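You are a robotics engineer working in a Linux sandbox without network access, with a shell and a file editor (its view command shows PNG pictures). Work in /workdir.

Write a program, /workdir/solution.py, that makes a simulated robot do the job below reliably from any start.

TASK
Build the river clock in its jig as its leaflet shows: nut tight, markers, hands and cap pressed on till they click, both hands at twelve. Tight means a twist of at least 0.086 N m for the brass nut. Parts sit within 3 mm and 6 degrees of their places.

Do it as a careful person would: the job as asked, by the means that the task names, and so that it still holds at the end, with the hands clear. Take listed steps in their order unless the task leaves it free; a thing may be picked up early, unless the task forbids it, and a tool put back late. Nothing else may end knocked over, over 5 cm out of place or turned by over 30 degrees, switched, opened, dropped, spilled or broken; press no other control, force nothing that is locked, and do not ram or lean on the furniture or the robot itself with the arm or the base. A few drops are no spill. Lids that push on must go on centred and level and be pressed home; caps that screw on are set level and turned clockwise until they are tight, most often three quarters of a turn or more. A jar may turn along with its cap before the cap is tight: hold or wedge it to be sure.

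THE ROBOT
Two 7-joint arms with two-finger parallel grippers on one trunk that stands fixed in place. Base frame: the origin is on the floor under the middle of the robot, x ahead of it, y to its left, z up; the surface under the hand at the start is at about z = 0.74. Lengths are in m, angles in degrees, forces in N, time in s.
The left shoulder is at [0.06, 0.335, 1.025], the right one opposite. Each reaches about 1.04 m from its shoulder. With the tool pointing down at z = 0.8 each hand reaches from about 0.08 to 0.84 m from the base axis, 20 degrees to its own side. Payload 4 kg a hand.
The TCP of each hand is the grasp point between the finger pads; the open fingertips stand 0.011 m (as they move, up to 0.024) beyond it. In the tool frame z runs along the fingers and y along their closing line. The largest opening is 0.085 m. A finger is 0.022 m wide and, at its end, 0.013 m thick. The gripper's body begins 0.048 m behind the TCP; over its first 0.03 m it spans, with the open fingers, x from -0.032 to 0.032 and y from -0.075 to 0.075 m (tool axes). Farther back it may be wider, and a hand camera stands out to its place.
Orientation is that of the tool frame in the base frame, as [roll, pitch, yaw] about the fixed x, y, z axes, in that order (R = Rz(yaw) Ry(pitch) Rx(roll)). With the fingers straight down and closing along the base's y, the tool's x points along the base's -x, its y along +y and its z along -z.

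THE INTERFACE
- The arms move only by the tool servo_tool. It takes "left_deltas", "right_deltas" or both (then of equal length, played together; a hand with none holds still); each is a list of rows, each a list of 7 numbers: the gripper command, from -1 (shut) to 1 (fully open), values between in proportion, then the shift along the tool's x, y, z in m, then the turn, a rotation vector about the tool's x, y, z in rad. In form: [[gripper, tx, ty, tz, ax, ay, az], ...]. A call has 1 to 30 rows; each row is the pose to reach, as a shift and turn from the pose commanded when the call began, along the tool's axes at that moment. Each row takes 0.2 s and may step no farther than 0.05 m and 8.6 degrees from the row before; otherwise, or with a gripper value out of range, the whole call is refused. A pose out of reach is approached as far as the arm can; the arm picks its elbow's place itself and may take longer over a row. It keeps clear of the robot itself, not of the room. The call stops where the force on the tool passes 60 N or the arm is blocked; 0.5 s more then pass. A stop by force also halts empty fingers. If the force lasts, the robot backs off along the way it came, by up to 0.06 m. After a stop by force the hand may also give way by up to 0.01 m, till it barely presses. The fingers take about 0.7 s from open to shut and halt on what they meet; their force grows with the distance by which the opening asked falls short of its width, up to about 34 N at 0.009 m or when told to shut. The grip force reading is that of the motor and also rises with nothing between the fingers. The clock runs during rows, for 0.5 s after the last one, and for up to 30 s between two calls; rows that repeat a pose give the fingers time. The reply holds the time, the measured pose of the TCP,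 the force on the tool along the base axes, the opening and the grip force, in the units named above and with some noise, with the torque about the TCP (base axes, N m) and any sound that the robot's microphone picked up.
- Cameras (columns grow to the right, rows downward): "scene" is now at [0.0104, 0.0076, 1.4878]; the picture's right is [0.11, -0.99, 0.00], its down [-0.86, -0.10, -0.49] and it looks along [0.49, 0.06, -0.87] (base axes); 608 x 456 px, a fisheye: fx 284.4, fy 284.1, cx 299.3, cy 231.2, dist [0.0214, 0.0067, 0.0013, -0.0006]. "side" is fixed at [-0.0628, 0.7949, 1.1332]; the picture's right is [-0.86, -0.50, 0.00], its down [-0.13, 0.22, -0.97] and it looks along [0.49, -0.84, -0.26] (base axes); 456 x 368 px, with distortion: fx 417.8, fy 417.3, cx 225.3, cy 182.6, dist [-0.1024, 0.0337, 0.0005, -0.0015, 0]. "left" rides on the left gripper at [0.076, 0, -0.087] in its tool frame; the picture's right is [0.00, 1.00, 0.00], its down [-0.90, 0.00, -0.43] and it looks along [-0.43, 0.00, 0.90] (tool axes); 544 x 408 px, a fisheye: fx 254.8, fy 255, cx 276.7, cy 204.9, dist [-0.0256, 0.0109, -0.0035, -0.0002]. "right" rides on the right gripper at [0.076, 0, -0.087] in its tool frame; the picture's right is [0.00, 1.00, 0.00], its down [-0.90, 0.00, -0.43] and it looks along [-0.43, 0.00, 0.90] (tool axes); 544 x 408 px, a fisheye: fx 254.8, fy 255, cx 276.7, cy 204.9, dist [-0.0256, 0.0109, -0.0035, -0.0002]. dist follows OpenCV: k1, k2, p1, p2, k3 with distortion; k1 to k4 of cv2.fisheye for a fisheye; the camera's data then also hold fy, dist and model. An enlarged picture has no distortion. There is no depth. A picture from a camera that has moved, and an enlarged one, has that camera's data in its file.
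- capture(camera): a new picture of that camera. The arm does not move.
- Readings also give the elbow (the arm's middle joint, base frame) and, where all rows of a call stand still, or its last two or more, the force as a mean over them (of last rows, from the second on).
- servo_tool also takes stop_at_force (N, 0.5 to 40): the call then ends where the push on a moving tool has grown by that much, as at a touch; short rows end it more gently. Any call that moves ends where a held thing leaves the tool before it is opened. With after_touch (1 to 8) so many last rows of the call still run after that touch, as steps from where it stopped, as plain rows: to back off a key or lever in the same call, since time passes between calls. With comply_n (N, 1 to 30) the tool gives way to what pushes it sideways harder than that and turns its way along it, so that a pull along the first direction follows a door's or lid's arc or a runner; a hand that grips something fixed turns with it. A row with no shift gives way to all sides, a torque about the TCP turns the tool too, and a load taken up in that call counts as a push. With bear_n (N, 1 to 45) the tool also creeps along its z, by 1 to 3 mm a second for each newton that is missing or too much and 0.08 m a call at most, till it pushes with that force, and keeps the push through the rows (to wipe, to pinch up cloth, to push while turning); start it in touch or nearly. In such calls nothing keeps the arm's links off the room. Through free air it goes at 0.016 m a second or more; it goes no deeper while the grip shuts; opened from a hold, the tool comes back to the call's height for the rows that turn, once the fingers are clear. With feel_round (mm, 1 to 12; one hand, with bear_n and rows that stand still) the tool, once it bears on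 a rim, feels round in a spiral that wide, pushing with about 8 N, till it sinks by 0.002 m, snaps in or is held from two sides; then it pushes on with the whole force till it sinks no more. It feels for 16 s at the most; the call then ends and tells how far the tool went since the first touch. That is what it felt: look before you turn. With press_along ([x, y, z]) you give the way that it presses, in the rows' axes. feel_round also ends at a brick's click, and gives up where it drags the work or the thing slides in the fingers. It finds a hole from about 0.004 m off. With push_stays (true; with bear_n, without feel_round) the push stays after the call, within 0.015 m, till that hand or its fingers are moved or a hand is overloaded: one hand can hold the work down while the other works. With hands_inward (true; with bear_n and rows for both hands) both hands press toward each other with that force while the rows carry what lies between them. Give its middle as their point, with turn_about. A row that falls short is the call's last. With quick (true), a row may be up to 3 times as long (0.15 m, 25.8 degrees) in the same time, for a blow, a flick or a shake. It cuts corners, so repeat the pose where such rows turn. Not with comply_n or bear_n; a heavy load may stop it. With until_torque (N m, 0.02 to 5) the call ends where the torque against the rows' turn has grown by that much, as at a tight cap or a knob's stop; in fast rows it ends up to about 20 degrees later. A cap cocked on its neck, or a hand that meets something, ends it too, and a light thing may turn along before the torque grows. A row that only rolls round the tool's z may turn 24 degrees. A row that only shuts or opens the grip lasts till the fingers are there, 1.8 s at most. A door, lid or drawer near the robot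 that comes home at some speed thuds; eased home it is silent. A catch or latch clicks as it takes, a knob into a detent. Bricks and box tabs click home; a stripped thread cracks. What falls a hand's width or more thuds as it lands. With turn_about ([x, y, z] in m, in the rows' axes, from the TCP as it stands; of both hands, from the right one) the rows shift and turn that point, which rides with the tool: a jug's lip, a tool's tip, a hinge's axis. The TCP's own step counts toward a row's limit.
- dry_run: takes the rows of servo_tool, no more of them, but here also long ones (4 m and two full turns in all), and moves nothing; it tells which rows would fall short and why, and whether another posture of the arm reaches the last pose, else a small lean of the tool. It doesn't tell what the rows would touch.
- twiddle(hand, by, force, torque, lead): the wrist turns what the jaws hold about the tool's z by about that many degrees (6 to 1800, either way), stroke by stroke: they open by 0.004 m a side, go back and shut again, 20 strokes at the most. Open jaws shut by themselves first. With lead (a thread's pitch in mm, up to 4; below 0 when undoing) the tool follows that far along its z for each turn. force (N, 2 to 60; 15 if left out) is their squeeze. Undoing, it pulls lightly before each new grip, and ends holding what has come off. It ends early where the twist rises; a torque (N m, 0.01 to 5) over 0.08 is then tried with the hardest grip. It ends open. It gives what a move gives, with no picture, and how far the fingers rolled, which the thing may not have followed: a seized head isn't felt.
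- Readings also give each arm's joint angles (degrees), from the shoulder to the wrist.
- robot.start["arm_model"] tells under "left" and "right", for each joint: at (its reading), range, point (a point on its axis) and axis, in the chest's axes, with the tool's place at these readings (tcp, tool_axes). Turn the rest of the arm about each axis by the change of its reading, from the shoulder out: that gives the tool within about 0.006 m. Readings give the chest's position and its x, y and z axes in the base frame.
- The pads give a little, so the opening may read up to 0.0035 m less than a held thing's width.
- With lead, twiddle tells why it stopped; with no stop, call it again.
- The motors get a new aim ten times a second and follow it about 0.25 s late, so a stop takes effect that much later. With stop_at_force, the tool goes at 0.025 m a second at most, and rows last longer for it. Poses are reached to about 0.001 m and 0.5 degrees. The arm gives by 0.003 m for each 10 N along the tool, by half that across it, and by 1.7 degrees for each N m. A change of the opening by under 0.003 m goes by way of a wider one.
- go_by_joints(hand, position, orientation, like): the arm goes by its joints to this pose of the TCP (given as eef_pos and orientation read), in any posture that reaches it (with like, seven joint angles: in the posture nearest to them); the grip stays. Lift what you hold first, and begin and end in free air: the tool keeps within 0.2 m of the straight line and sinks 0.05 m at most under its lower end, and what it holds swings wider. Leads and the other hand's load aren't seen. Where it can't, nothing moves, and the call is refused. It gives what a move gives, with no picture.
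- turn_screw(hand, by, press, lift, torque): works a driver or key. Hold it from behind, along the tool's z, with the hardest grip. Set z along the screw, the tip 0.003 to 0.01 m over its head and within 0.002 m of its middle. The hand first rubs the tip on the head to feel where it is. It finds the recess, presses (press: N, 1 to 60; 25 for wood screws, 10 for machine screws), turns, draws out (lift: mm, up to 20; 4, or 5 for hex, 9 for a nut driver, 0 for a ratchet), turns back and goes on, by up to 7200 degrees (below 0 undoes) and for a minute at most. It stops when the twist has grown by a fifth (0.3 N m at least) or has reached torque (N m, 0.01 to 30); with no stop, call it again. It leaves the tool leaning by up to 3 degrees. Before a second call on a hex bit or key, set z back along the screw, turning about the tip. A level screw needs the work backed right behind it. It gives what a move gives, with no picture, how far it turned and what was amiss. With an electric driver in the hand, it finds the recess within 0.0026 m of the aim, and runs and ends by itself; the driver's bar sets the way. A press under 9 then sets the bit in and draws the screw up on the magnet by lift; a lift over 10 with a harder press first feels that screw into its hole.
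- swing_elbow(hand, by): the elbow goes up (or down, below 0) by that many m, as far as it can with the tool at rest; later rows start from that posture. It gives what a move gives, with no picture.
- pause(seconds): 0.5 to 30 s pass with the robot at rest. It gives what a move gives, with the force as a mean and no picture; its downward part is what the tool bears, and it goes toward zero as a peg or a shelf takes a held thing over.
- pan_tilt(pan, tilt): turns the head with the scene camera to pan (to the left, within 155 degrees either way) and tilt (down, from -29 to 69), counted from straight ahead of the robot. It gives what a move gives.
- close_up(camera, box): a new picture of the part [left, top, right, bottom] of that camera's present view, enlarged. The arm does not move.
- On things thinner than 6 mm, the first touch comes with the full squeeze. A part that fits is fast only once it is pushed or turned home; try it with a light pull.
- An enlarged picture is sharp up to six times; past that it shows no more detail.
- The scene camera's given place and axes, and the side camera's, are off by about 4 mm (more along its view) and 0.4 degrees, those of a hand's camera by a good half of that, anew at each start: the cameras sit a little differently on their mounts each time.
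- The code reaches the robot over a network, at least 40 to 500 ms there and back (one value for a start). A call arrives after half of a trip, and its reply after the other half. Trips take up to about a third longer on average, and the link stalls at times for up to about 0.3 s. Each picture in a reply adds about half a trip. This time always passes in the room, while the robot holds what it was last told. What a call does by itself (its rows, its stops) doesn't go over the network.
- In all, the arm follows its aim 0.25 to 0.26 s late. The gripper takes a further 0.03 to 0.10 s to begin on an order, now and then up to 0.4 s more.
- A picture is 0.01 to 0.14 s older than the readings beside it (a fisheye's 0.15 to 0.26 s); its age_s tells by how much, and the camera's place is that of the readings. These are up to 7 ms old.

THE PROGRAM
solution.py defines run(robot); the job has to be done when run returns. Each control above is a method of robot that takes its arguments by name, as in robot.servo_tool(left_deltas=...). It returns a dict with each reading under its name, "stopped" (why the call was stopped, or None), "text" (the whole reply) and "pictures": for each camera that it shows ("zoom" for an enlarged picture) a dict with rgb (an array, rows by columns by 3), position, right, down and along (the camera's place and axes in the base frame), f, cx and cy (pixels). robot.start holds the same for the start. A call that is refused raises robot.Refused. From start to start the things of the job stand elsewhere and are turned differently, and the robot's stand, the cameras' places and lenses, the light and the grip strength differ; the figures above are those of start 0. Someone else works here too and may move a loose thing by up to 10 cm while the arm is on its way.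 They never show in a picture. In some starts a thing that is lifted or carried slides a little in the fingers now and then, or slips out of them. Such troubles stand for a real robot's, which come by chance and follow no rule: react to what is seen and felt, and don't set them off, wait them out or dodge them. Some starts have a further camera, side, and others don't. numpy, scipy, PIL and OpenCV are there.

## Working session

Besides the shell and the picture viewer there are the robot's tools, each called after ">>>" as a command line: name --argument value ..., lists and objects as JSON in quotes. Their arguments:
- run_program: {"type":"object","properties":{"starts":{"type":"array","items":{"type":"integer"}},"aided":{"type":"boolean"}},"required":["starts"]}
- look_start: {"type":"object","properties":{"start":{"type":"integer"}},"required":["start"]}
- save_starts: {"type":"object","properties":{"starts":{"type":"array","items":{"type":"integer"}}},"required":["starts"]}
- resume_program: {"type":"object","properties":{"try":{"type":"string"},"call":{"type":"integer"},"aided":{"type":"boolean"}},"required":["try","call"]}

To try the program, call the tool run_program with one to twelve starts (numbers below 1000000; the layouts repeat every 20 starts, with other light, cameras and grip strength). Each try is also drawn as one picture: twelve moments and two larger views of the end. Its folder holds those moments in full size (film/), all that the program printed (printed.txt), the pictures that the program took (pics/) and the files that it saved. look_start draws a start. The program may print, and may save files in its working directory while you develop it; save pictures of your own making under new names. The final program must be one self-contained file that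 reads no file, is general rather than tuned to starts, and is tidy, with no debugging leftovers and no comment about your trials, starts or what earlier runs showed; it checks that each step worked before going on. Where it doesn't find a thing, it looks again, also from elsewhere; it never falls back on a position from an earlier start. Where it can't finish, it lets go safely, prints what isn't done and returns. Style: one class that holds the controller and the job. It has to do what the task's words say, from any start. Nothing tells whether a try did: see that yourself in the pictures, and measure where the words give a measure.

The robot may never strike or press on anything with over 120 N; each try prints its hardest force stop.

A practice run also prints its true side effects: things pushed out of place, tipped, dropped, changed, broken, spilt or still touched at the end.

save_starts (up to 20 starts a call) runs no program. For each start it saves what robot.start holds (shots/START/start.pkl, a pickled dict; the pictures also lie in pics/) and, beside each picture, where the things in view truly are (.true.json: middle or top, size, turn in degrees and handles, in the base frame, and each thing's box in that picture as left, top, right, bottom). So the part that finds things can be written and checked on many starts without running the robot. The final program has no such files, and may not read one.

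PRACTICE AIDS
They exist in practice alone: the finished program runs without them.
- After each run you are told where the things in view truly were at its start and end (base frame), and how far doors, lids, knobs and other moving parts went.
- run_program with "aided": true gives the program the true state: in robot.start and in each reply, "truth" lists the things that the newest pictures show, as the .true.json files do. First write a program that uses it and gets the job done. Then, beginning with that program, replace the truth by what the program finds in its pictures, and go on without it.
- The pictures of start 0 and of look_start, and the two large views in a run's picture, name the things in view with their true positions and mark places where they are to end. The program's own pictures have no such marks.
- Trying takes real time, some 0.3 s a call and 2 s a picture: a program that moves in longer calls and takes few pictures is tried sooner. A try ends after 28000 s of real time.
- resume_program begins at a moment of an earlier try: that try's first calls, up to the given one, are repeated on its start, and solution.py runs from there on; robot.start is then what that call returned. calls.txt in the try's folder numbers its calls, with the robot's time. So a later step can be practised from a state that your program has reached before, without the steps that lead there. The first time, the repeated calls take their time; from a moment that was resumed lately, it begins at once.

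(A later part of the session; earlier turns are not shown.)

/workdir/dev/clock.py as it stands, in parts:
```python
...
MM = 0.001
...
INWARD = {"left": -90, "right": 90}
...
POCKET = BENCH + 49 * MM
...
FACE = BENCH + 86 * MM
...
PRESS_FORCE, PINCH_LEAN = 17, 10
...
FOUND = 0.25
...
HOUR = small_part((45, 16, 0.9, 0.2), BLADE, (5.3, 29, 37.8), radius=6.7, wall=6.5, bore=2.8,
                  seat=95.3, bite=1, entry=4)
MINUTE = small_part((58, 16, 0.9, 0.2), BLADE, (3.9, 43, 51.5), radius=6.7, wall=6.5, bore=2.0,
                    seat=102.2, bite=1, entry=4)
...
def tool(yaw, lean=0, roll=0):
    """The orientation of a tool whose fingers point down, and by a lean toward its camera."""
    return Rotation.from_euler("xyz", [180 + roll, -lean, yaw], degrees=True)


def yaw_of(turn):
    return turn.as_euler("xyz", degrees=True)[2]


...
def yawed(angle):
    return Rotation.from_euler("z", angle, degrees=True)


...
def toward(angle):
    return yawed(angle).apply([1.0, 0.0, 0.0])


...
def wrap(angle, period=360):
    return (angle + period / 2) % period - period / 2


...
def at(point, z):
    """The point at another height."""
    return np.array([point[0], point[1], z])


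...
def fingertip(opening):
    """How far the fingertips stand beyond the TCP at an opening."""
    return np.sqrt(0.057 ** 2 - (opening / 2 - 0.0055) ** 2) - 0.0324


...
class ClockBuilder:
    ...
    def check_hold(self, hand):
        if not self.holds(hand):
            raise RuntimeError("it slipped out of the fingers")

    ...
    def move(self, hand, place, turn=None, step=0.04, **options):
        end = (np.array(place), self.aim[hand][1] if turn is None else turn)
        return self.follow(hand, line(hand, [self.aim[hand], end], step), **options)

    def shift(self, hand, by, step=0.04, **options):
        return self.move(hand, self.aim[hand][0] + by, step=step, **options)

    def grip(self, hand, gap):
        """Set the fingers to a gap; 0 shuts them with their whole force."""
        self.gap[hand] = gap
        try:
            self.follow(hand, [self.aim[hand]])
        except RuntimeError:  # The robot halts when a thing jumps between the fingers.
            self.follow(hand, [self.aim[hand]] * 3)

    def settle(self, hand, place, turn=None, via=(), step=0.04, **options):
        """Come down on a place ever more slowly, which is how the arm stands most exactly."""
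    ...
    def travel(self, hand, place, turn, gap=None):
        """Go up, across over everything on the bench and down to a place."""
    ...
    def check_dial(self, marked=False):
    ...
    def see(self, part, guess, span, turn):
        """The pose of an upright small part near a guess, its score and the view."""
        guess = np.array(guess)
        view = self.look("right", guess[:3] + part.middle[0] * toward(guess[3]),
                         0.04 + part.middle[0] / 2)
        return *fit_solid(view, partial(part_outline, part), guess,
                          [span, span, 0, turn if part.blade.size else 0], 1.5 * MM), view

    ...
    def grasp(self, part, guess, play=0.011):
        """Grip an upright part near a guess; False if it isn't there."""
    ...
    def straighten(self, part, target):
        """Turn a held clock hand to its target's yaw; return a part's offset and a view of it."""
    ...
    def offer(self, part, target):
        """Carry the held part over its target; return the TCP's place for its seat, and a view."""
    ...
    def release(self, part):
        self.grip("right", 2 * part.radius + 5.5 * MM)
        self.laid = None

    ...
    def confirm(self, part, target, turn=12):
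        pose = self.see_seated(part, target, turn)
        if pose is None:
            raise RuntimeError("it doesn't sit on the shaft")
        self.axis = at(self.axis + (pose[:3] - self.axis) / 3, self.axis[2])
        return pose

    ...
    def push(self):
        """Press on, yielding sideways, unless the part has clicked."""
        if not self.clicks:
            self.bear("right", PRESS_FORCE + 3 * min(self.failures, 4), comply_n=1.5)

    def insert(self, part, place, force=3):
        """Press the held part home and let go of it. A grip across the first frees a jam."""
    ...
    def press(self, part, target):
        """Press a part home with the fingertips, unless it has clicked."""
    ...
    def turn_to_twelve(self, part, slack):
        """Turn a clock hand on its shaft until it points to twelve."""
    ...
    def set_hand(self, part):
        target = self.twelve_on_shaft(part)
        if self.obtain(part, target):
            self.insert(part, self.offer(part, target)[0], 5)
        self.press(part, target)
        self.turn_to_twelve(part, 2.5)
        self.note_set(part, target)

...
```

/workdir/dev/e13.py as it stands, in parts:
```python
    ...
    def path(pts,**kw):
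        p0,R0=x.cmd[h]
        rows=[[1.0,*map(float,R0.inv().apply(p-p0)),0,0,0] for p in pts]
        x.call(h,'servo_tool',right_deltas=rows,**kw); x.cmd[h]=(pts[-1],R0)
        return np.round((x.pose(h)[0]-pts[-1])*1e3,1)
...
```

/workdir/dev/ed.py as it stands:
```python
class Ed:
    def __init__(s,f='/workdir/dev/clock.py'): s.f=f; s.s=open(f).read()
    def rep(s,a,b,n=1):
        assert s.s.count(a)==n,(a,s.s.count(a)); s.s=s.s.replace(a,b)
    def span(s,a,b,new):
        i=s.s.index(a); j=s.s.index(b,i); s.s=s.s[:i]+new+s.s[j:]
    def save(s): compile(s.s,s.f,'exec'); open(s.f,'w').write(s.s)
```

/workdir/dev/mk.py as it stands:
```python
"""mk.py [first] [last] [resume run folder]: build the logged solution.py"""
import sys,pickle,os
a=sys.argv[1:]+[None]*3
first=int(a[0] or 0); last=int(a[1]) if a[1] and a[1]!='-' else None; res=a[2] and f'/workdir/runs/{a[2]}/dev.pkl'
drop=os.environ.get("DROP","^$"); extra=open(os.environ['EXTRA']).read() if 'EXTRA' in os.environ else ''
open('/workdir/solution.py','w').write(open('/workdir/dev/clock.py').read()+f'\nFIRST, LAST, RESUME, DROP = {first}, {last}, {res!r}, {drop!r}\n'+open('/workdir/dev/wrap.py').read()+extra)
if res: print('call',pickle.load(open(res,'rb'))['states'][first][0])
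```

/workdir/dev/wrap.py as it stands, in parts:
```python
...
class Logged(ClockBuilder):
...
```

```bash
cd /workdir; grep -h -o -E "heard: [a-z, ]*" runs/0[45]*/trace.txt | sed 's/ stopped.*//; s/ the .*//; s/ *$//' | sort | uniq -c | sort -rn | head; cat > /tmp/e2.py <<'EOF'
import sys; sys.path.insert(0,'/workdir/dev')
from ed import Ed
e=Ed()
e.rep('''        reply = getattr(self.robot, control)(**arguments)
        self.state.update(reply)
        self.clicks += any(row.startswith("heard") and ("snap" in row or "click" in row)
                           for row in reply["text"].splitlines())
        return reply
''','''        """Use a control, and listen. A pop undoes this step's click, or else an earlier one."""
        reply = getattr(self.robot, control)(**arguments)
        self.state.update(reply)
        for row in reply["text"].splitlines():
            if row.startswith("heard"):
                self.clicks += row.count("snap") + row.count("click") - row.count("pop")
        if self.clicks < 0:
            self.clicks, self.popped = 0, True
        return reply
''')
e.rep('''        self.stock, self.mounted = [], []
''','''        self.stock, self.mounted, self.popped = [], [], False
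''')
e.rep('''        """Learn from the sight of its own fingers how the hand's camera sits on its mount."""
        shifts = []
        for gap in (0.06, 0.03):
            self.grip(hand, gap)
''','''        """Learn how the hand's camera sits on its mount, from its fingers on several grounds."""
        place, shifts = self.aim[hand][0], []
        for gap, aside in ((0.06, 0.08), (0.035, 0.06), (0.045, 0.04), (0.055, 0.02), (0.03, 0)):
            self.move(hand, place + aside * toward(INWARD[hand]))
            self.grip(hand, gap)
''')
e.rep('''        if not shifts:
            raise RuntimeError(f"the {hand} camera doesn't show its fingers")
        self.camera_shift[hand] = np.mean(shifts, 0)''','''        if len(shifts) < 3:
            raise RuntimeError(f"the {hand} camera doesn't show its fingers")
        self.camera_shift[hand] = np.median(shifts, 0)''')
e.rep('''or abs(dial[2] - FACE) > 3 * MM''','''or dial[2] > FACE + 3 * MM''')
e.rep('''        self.settle("left", at(self.jig, POCKET + 0.018 + drop))
''','''        self.settle("left", at(self.jig, POCKET + 0.018 + drop), stop_at_force=6)
        self.check_hold("left")
''')
e.span('''    def straighten(self''','''    def offer(''','''    def straighten(self, part, target):
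        """Turn a held clock hand to its target's yaw; return a part's offset and a view of it."""
        tcp, turn = self.pose("right")
        offset, yaw = turn.apply(self.in_hand), yaw_of(turn)
        held, score, view = self.see(part, [*(tcp + offset), yaw], 3 * MM, 50)
        if score > FOUND:
            offset, yaw = held[:3] - view.tcp, held[3]
        if part.blade.size:
            change = yawed(target[3] - yaw)
            self.move("right", self.aim["right"][0], change * turn)
            offset = change.apply(offset)
        return offset, view

''')
e.span('''    def turn_to_twelve(self''','''    def set_hand(''','''    def turn_to_twelve(self, part, slack):
        """Twist a clock hand loose, turn it and press it on again, until it is fast at twelve."""
        target = self.twelve_on_shaft(part)
        for _ in range(4):
            pose = self.confirm(part, target, 180)
            pose[3] = wrap(pose[3])
            if abs(pose[3] - target[3]) < slack and self.clicks:
                return
            if self.grasp(part, pose + [0, 0, 1.5 * MM, 0]):
                twist = np.copysign(LOOSENING_TWIST, target[3] - pose[3])
                self.move("right", self.aim["right"][0], tool(pose[3] + twist))
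                self.straighten(part, target)
                self.push()
                self.release(part)
        raise RuntimeError("it isn't fast at twelve")

''')
e.rep('''PRESS_FORCE, PINCH_LEAN = 17, 10''','''PRESS_FORCE, PINCH_LEAN, LOOSENING_TWIST = 17, 10, 22''')
e.rep('''    def twelve_on_shaft(self''','''    def check_markers(self):
        """Press the markers again if one has popped out since its step, and look at the dial."""
        for part, hole in self.mounted:
            if self.popped and part.stem:
                self.clicks = 0
                with suppress(RuntimeError):
                    self.press(part, hole)
        self.popped = False
        self.check_dial(marked=True)

    def twelve_on_shaft(self''')
e.rep('''    # --- The job ----''','''    def check_hands(self):
        """Look at the upper hand once more; set both anew if one has popped off since its step."""
        for part in (HOUR, MINUTE) if self.popped else (MINUTE,):
            self.clicks = int(not self.popped)
            self.turn_to_twelve(part, 4)

    # --- The job ----''')
e.rep('''("dial check", partial(self.check_dial, True)),''','''("marker check", self.check_markers),''')
e.rep('''partial(self.turn_to_twelve, MINUTE, 4)),''','''self.check_hands),''')
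e.save()
EOF
python3 /tmp/e2.py
cat > /tmp/x.py <<'EOF'
import os
_n = int(os.getcwd().split('start')[-1]) if 'start' in os.getcwd() else 0
_call = Logged.call
def _c(self, control, **kw):
    r = _call(self, control, **kw)
    for l in r['text'].split('\n'):
        if l.startswith('heard'): print(f'{_N[0]}:{l[7:]}', end=' ')
    return r
Logged.call = _c
def _fake(self): self.twelve = self.jig[3]
def _bump(self, part, side):
    print('| bump', end=' ')
    r = 0.024 if part is HOUR else 0.04
    p = at(self.axis, part.seat + fingertip(0) - MM) + r * toward(0)
    self.travel('right', p + side * 0.022 * toward(90), tool(0), 0)
    self.shift('right', -side * 0.013 * toward(90), MM); self.shift('right', side * 0.013 * toward(90), 3 * MM)
    print('popped', self.popped, '|', end=' ')
def _off(self):
    old = self.twelve_on_shaft; self.twelve_on_shaft = lambda part: old(part) + [0, 0, 0, 5 * (self.clicks == 0 and not getattr(self, 'did', 0))]
    self.set_hand(HOUR); self.twelve_on_shaft = old
_steps = Logged.steps
def _sel(self):
    s = _steps(self); d = dict(s); b = lambda *a: ('bump', partial(_bump, self, *a)); H = lambda k: (k, d[k])
    mid = [[H('hour hand'), b(HOUR, 1), H('minute hand'), H('cap')], [H('hour hand'), H('minute hand'), b(MINUTE, -1), H('cap')],
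           [('off', partial(_off, self)), H('minute hand'), H('cap')]][_n % 3]
    return s[:2] + [('fake', partial(_fake, self))] + mid + s[-1:]
Logged.steps = _sel
TRIES = 2
EOF
sed -i 's/self.twelve_on_shaft = lambda part: old(part) + \[0, 0, 0, 5 \* (self.clicks == 0 and not getattr(self, .did., 0))\]/_k = [5]; self.twelve_on_shaft = lambda part: old(part) + [0, 0, 0, _k.pop() if _k else 0]/; s/self.set_hand(HOUR); self.twelve_on_shaft = old/self.set_hand(HOUR); del self.twelve_on_shaft/' /tmp/x.py
EXTRA=/tmp/x.py python3 dev/mk.py 0 -; python3 -c "import solution"
```

```text
    642 heard: snap
     25 heard: thud
     15 heard: pop
      3 heard: snap, snap
      1 heard: thud, thud
```

>>> run_program --starts '[201,204,208,203,56]'

```text
start 201: the program ran to its end; ended at 310 s after 159 calls; force stops 0; side effects: none; picture: runs/058_start201/film.png
truly, at the start (base frame, m): clock movement middle [0.38, 0.268, 0.772], turned -82.0 degrees; river dial middle [0.549, 0.302, 0.799], turned -70.0 degrees; rubber washer middle [0.624, -0.129, 0.757], turned -92.0 degrees; steel washer middle [0.56, -0.127, 0.757], turned -92.0 degrees; brass hour marker middle [0.353, -0.059, 0.755], turned -86.0 degrees; maple hour marker middle [0.356, -0.097, 0.755], turned -86.0 degrees; maple hour marker middle [0.359, -0.135, 0.755], turned -86.0 degrees; brass hour marker middle [0.362, -0.173, 0.755], turned -86.0 degrees; maple hour marker middle [0.365, -0.211, 0.755], turned -86.0 degrees; maple hour marker middle [0.368, -0.248, 0.755], turned -86.0 degrees; brass hour marker middle [0.395, -0.056, 0.755], turned -86.0 degrees; maple hour marker middle [0.398, -0.094, 0.755], turned -86.0 degrees; maple hour marker middle [0.401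, -0.132, 0.755], turned -86.0 degrees; brass hour marker middle [0.404, -0.169, 0.755], turned -86.0 degrees; maple hour marker middle [0.407, -0.207, 0.755], turned -86.0 degrees; maple hour marker middle [0.409, -0.245, 0.755], turned -86.0 degrees
truly, at the end (base frame, m): clock movement middle [0.465, 0.071, 0.821], turned -90.0 degrees; river dial middle [0.549, 0.302, 0.799], turned -70.0 degrees; rubber washer middle [0.624, -0.129, 0.757], turned -92.0 degrees; steel washer middle [0.56, -0.127, 0.757], turned -92.0 degrees; brass hour marker middle [0.353, -0.059, 0.755], turned -86.0 degrees; maple hour marker middle [0.356, -0.097, 0.755], turned -86.0 degrees; maple hour marker middle [0.359, -0.135, 0.755], turned -86.0 degrees; brass hour marker middle [0.362, -0.173, 0.755], turned -86.0 degrees; maple hour marker middle [0.365, -0.211, 0.755], turned -86.0 degrees; maple hour marker middle [0.368, -0.248, 0.755], turned -86.0 degrees; brass hour marker middle [0.395, -0.056, 0.755], turned -86.0 degrees; maple hour marker middle [0.398, -0.094, 0.755], turned -86.0 degrees; maple hour marker middle [0.401, -0.132, 0.755], turned -86.0 degrees; brass hour marker middle [0.404, -0.169, 0.755], turned -86.0 degrees; maple hour marker middle [0.407, -0.207, 0.755], turned -86.0 degrees; maple hour marker middle [0.409, -0.245, 0.755], turned -86.0 degrees
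81:snap | bump popped False | 114:snap 146:snap hand check: it doesn't sit on the shaft
hand check: it doesn't sit on the shaft
Not done: hand check
t 309.9 calls 159

start 204: the program ran to its end; ended at 363 s after 170 calls; force stops 0; side effects: none; picture: runs/058_start204/film.png
truly, at the start (base frame, m): clock movement middle [0.38, 0.289, 0.772], turned -98.0 degrees; river dial middle [0.546, 0.268, 0.799], turned -111.0 degrees; rubber washer middle [0.614, -0.104, 0.757], turned -90.0 degrees; steel washer middle [0.55, -0.105, 0.757], turned -90.0 degrees; brass hour marker middle [0.375, -0.071, 0.755], turned -98.0 degrees; maple hour marker middle [0.37, -0.108, 0.755], turned -98.0 degrees; maple hour marker middle [0.364, -0.146, 0.755], turned -98.0 degrees; brass hour marker middle [0.358, -0.183, 0.755], turned -98.0 degrees; maple hour marker middle [0.353, -0.221, 0.755], turned -98.0 degrees; maple hour marker middle [0.347, -0.259, 0.755], turned -98.0 degrees; brass hour marker middle [0.417, -0.077, 0.755], turned -98.0 degrees; maple hour marker middle [0.411, -0.114, 0.755], turned -98.0 degrees; maple hour marker middle [0.405, -0.152, 0.755], turned -98.0 degrees; brass hour marker middle [0.4, -0.19, 0.755], turned -98.0 degrees; maple hour marker middle [0.394, -0.227, 0.755], turned -98.0 degrees; maple hour marker middle [0.389, -0.265, 0.755], turned -98.0 degrees
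truly, at the end (base frame, m): clock movement middle [0.464, 0.071, 0.821], turned -90.0 degrees; river dial middle [0.546, 0.268, 0.799], turned -111.0 degrees; rubber washer middle [0.614, -0.104, 0.757], turned -90.0 degrees; steel washer middle [0.55, -0.105, 0.757], turned -90.0 degrees; brass hour marker middle [0.375, -0.071, 0.755], turned -98.0 degrees; maple hour marker middle [0.37, -0.108, 0.755], turned -98.0 degrees; maple hour marker middle [0.364, -0.146, 0.755], turned -98.0 degrees; brass hour marker middle [0.358, -0.183, 0.755], turned -98.0 degrees; maple hour marker middle [0.353, -0.221, 0.755], turned -98.0 degrees; maple hour marker middle [0.347, -0.259, 0.755], turned -98.0 degrees; brass hour marker middle [0.417, -0.077, 0.755], turned -98.0 degrees; maple hour marker middle [0.411, -0.114, 0.755], turned -98.0 degrees; maple hour marker middle [0.405, -0.152, 0.755], turned -98.0 degrees; brass hour marker middle [0.4, -0.19, 0.755], turned -98.0 degrees; maple hour marker middle [0.394, -0.227, 0.755], turned -98.0 degrees; maple hour marker middle [0.389, -0.265, 0.755], turned -98.0 degrees
83:snap | bump popped False | 116:snap cap: it didn't go down to its seat
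cap: the fingers met something on their way down
Not done: cap, hand check
t 363.1 calls 170

start 208: the program ran to its end; ended at 250 s after 142 calls; force stops 0; side effects: none; picture: runs/058_start208/film.png
truly, at the start (base frame, m): clock movement middle [0.359, 0.274, 0.772], turned -77.0 degrees; river dial middle [0.534, 0.338, 0.799], turned -65.0 degrees; rubber washer middle [0.632, -0.119, 0.757], turned -93.0 degrees; steel washer middle [0.568, -0.115, 0.757], turned -93.0 degrees; brass hour marker middle [0.403, -0.109, 0.755], turned -99.0 degrees; maple hour marker middle [0.398, -0.147, 0.755], turned -99.0 degrees; maple hour marker middle [0.392, -0.184, 0.755], turned -99.0 degrees; brass hour marker middle [0.386, -0.222, 0.755], turned -99.0 degrees; maple hour marker middle [0.38, -0.259, 0.755], turned -99.0 degrees; maple hour marker middle [0.374, -0.297, 0.755], turned -99.0 degrees; brass hour marker middle [0.445, -0.116, 0.755], turned -99.0 degrees; maple hour marker middle [0.439, -0.153, 0.755], turned -99.0 degrees; maple hour marker middle [0.433, -0.191, 0.755], turned -99.0 degrees; brass hour marker middle [0.427, -0.228, 0.755], turned -99.0 degrees; maple hour marker middle [0.422, -0.266, 0.755], turned -99.0 degrees; maple hour marker middle [0.416, -0.303, 0.755], turned -99.0 degrees
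truly, at the end (base frame, m): clock movement middle [0.465, 0.071, 0.821], turned -90.0 degrees; river dial middle [0.534, 0.338, 0.799], turned -65.0 degrees; rubber washer middle [0.632, -0.119, 0.757], turned -93.0 degrees; steel washer middle [0.568, -0.115, 0.757], turned -93.0 degrees; brass hour marker middle [0.403, -0.109, 0.755], turned -99.0 degrees; maple hour marker middle [0.398, -0.147, 0.755], turned -99.0 degrees; maple hour marker middle [0.392, -0.184, 0.755], turned -99.0 degrees; brass hour marker middle [0.386, -0.222, 0.755], turned -99.0 degrees; maple hour marker middle [0.38, -0.259, 0.755], turned -99.0 degrees; maple hour marker middle [0.374, -0.297, 0.755], turned -99.0 degrees; brass hour marker middle [0.445, -0.116, 0.755], turned -99.0 degrees; maple hour marker middle [0.439, -0.153, 0.755], turned -99.0 degrees; maple hour marker middle [0.433, -0.191, 0.755], turned -99.0 degrees; brass hour marker middle [0.427, -0.228, 0.755], turned -99.0 degrees; maple hour marker middle [0.422, -0.266, 0.755], turned -99.0 degrees; maple hour marker middle [0.416, -0.303, 0.755], turned -99.0 degrees
75:snap 97:snap | bump popped False | 129:snap hand check: it doesn't sit on the shaft
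hand check: it doesn't sit on the shaft
Not done: hand check
t 249.8 calls 142

start 203: the program ran to its end; ended at 305 s after 203 calls; force stops 0; side effects: rc hour is still touched; picture: runs/058_start203/film.png
truly, at the start (base frame, m): clock movement middle [0.432, 0.22, 0.772], turned -125.0 degrees; river dial middle [0.416, 0.421, 0.799], turned -124.0 degrees; rubber washer middle [0.609, -0.119, 0.757], turned -93.0 degrees; steel washer middle [0.545, -0.116, 0.757], turned -93.0 degrees; brass hour marker middle [0.351, -0.151, 0.755], turned -80.0 degrees; maple hour marker middle [0.358, -0.188, 0.755], turned -80.0 degrees; maple hour marker middle [0.364, -0.225, 0.755], turned -80.0 degrees; brass hour marker middle [0.371, -0.263, 0.755], turned -80.0 degrees; maple hour marker middle [0.377, -0.3, 0.755], turned -80.0 degrees; maple hour marker middle [0.384, -0.338, 0.755], turned -80.0 degrees; brass hour marker middle [0.392, -0.143, 0.755], turned -80.0 degrees; maple hour marker middle [0.399, -0.181, 0.755], turned -80.0 degrees; maple hour marker middle [0.405, -0.218, 0.755], turned -80.0 degrees; brass hour marker middle [0.412, -0.256, 0.755], turned -80.0 degrees; maple hour marker middle [0.418, -0.293, 0.755], turned -80.0 degrees; maple hour marker middle [0.425, -0.331, 0.755], turned -80.0 degrees
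truly, at the end (base frame, m): clock movement middle [0.465, 0.071, 0.821], turned -90.0 degrees; river dial middle [0.416, 0.421, 0.799], turned -124.0 degrees; rubber washer middle [0.609, -0.119, 0.757], turned -93.0 degrees; steel washer middle [0.545, -0.116, 0.757], turned -93.0 degrees; brass hour marker middle [0.351, -0.151, 0.755], turned -80.0 degrees; maple hour marker middle [0.358, -0.188, 0.755], turned -80.0 degrees; maple hour marker middle [0.364, -0.225, 0.755], turned -80.0 degrees; brass hour marker middle [0.371, -0.263, 0.755], turned -80.0 degrees; maple hour marker middle [0.377, -0.3, 0.755], turned -80.0 degrees; maple hour marker middle [0.384, -0.338, 0.755], turned -80.0 degrees; brass hour marker middle [0.392, -0.143, 0.755], turned -80.0 degrees; maple hour marker middle [0.399, -0.181, 0.755], turned -80.0 degrees; maple hour marker middle [0.405, -0.218, 0.755], turned -80.0 degrees; brass hour marker middle [0.412, -0.256, 0.755], turned -80.0 degrees; maple hour marker middle [0.418, -0.293, 0.755], turned -80.0 degrees; maple hour marker middle [0.425, -0.331, 0.755], turned -80.0 degrees
75:snap 122:pop 125:snap off: it isn't fast at twelve
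off: it isn't fast at twelve
Traceback (most recent call last):
  File "solution.py", line 2077, in run
    try: b.build()
         ~~~~~~~^^
  File "solution.py", line 1943, in build
    self.attempt(f"clearing the {hand} hand", partial(self.clear_away, hand))
    ~~~~~~~~~~~~^^^^^^^^^^^^^^^^^^^^^^^^^^^^^^^^^^^^^^^^^^^^^^^^^^^^^^^^^^^^^
  File "solution.py", line 2055, in attempt
    STATES[self.count] = (_N[0], _pk.dumps(d))
                                 ~~~~~~~~~^^^
AttributeError: Can't get local object '_off.<locals>.<lambda>'

t 304.9 calls 203

start 56: the program ran to its end; ended at 179 s after 80 calls; force stops 0; side effects: none; picture: runs/058_start56/film.png
truly, at the start (base frame, m): clock movement middle [0.387, 0.275, 0.772], turned -66.0 degrees; river dial middle [0.551, 0.351, 0.799], turned -69.0 degrees; rubber washer middle [0.589, -0.084, 0.757], turned -85.0 degrees; steel washer middle [0.525, -0.089, 0.757], turned -85.0 degrees; brass hour marker middle [0.402, -0.119, 0.755], turned -103.0 degrees; maple hour marker middle [0.393, -0.156, 0.755], turned -103.0 degrees; maple hour marker middle [0.384, -0.193, 0.755], turned -103.0 degrees; brass hour marker middle [0.375, -0.229, 0.755], turned -103.0 degrees; maple hour marker middle [0.366, -0.266, 0.755], turned -103.0 degrees; maple hour marker middle [0.358, -0.303, 0.755], turned -103.0 degrees; brass hour marker middle [0.443, -0.128, 0.755], turned -103.0 degrees; maple hour marker middle [0.434, -0.165, 0.755], turned -103.0 degrees; maple hour marker middle [0.425, -0.202, 0.755], turned -103.0 degrees; brass hour marker middle [0.416, -0.239, 0.755], turned -103.0 degrees; maple hour marker middle [0.407, -0.276, 0.755], turned -103.0 degrees; maple hour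 marker middle [0.398, -0.313, 0.755], turned -103.0 degrees
truly, at the end (base frame, m): clock movement middle [0.387, 0.286, 0.772], turned -90.0 degrees; river dial middle [0.551, 0.351, 0.799], turned -69.0 degrees; rubber washer middle [0.589, -0.084, 0.757], turned -85.0 degrees; steel washer middle [0.525, -0.089, 0.757], turned -85.0 degrees; brass hour marker middle [0.402, -0.119, 0.755], turned -103.0 degrees; maple hour marker middle [0.393, -0.156, 0.755], turned -103.0 degrees; maple hour marker middle [0.384, -0.193, 0.755], turned -103.0 degrees; brass hour marker middle [0.375, -0.229, 0.755], turned -103.0 degrees; maple hour marker middle [0.366, -0.266, 0.755], turned -103.0 degrees; maple hour marker middle [0.358, -0.303, 0.755], turned -103.0 degrees; brass hour marker middle [0.443, -0.128, 0.755], turned -103.0 degrees; maple hour marker middle [0.434, -0.165, 0.755], turned -103.0 degrees; maple hour marker middle [0.425, -0.202, 0.755], turned -103.0 degrees; brass hour marker middle [0.416, -0.239, 0.755], turned -103.0 degrees; maple hour marker middle [0.407, -0.276, 0.755], turned -103.0 degrees; maple hour marker middle [0.398, -0.313, 0.755], turned -103.0 degrees
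movement: it slipped out of the fingers
72:thud movement: the left arm: stopped in row 8 (left hand): the held thing left the tool; the commanded pose is now the measured one
Not done: movement, fake, off, minute hand, cap, hand check
t 179.1 calls 80
```

```bash
cd /workdir; ls; ls dev; cat dev/tr.sh; ls runs 2>/dev/null | tail -5; cat /tmp/x.py
```

```text
__pycache__
dev
pics
runs
shots
solution.py
start0
trace.txt
an3.py
an5.py
arm_model.pkl
ba0.py
base.py
bias.py
cases.py
clock.py
clock_v1.py
clock_v2.py
clock_v3.py
clock_v4.py
clock_v5.py
clock_v6.py
clock_v7.py
clock_v8.py
clock_v8pre.py
e1.py
e10.py
e11.py
e12.py
e13.py
e14.py
e15.py
e2.py
e3.py
e4.py
e5.py
e6.py
e7.py
e8.py
e9.py
ed.py
feat.py
kin.py
meas.py
mk.py
mont.py
mstat.py
ov.py
s.py
st.py
tr.sh
tv.py
vis.py
wrap.py
#!/bin/bash
# tr.sh run first_step last_step [width]
sed -n "/== step $2 /,/== step $3 /p" /workdir/runs/$1/trace.txt | sed 's/_c<//; s/stopped in row/row/; s/(right hand)://; s/the right tool went since the first touch/went/; s/ 180.0,/ 180,/; s/RuntimeError//' | grep -v -E "CHANGES|park|^[0-9]+ t[0-9.]+ (rise|anchor|lean)[ <]|settle[<a-z_]* r \[[-0-9. ]* 9[0-9][0-9]\.[0-9]\]" | cut -c1-${4:-150}
058_start201
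058_start203
058_start204
058_start208
058_start56
import os
_n = int(os.getcwd().split('start')[-1]) if 'start' in os.getcwd() else 0
_call = Logged.call
def _c(self, control, **kw):
    r = _call(self, control, **kw)
    for l in r['text'].split('\n'):
        if l.startswith('heard'): print(f'{_N[0]}:{l[7:]}', end=' ')
    return r
Logged.call = _c
def _fake(self): self.twelve = self.jig[3]
def _bump(self, part, side):
    print('| bump', end=' ')
    r = 0.024 if part is HOUR else 0.04
    p = at(self.axis, part.seat + fingertip(0) - MM) + r * toward(0)
    self.travel('right', p + side * 0.022 * toward(90), tool(0), 0)
    self.shift('right', -side * 0.013 * toward(90), MM); self.shift('right', side * 0.013 * toward(90), 3 * MM)
    print('popped', self.popped, '|', end=' ')
def _off(self):
    old = self.twelve_on_shaft; _k = [5]; self.twelve_on_shaft = lambda part: old(part) + [0, 0, 0, _k.pop() if _k else 0]
    self.set_hand(HOUR); del self.twelve_on_shaft
_steps = Logged.steps
def _sel(self):
    s = _steps(self); d = dict(s); b = lambda *a: ('bump', partial(_bump, self, *a)); H = lambda k: (k, d[k])
    mid = [[H('hour hand'), b(HOUR, 1), H('minute hand'), H('cap')], [H('hour hand'), H('minute hand'), b(MINUTE, -1), H('cap')],
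           [('off', partial(_off, self)), H('minute hand'), H('cap')]][_n % 3]
    return s[:2] + [('fake', partial(_fake, self))] + mid + s[-1:]
Logged.steps = _sel
TRIES = 2
```

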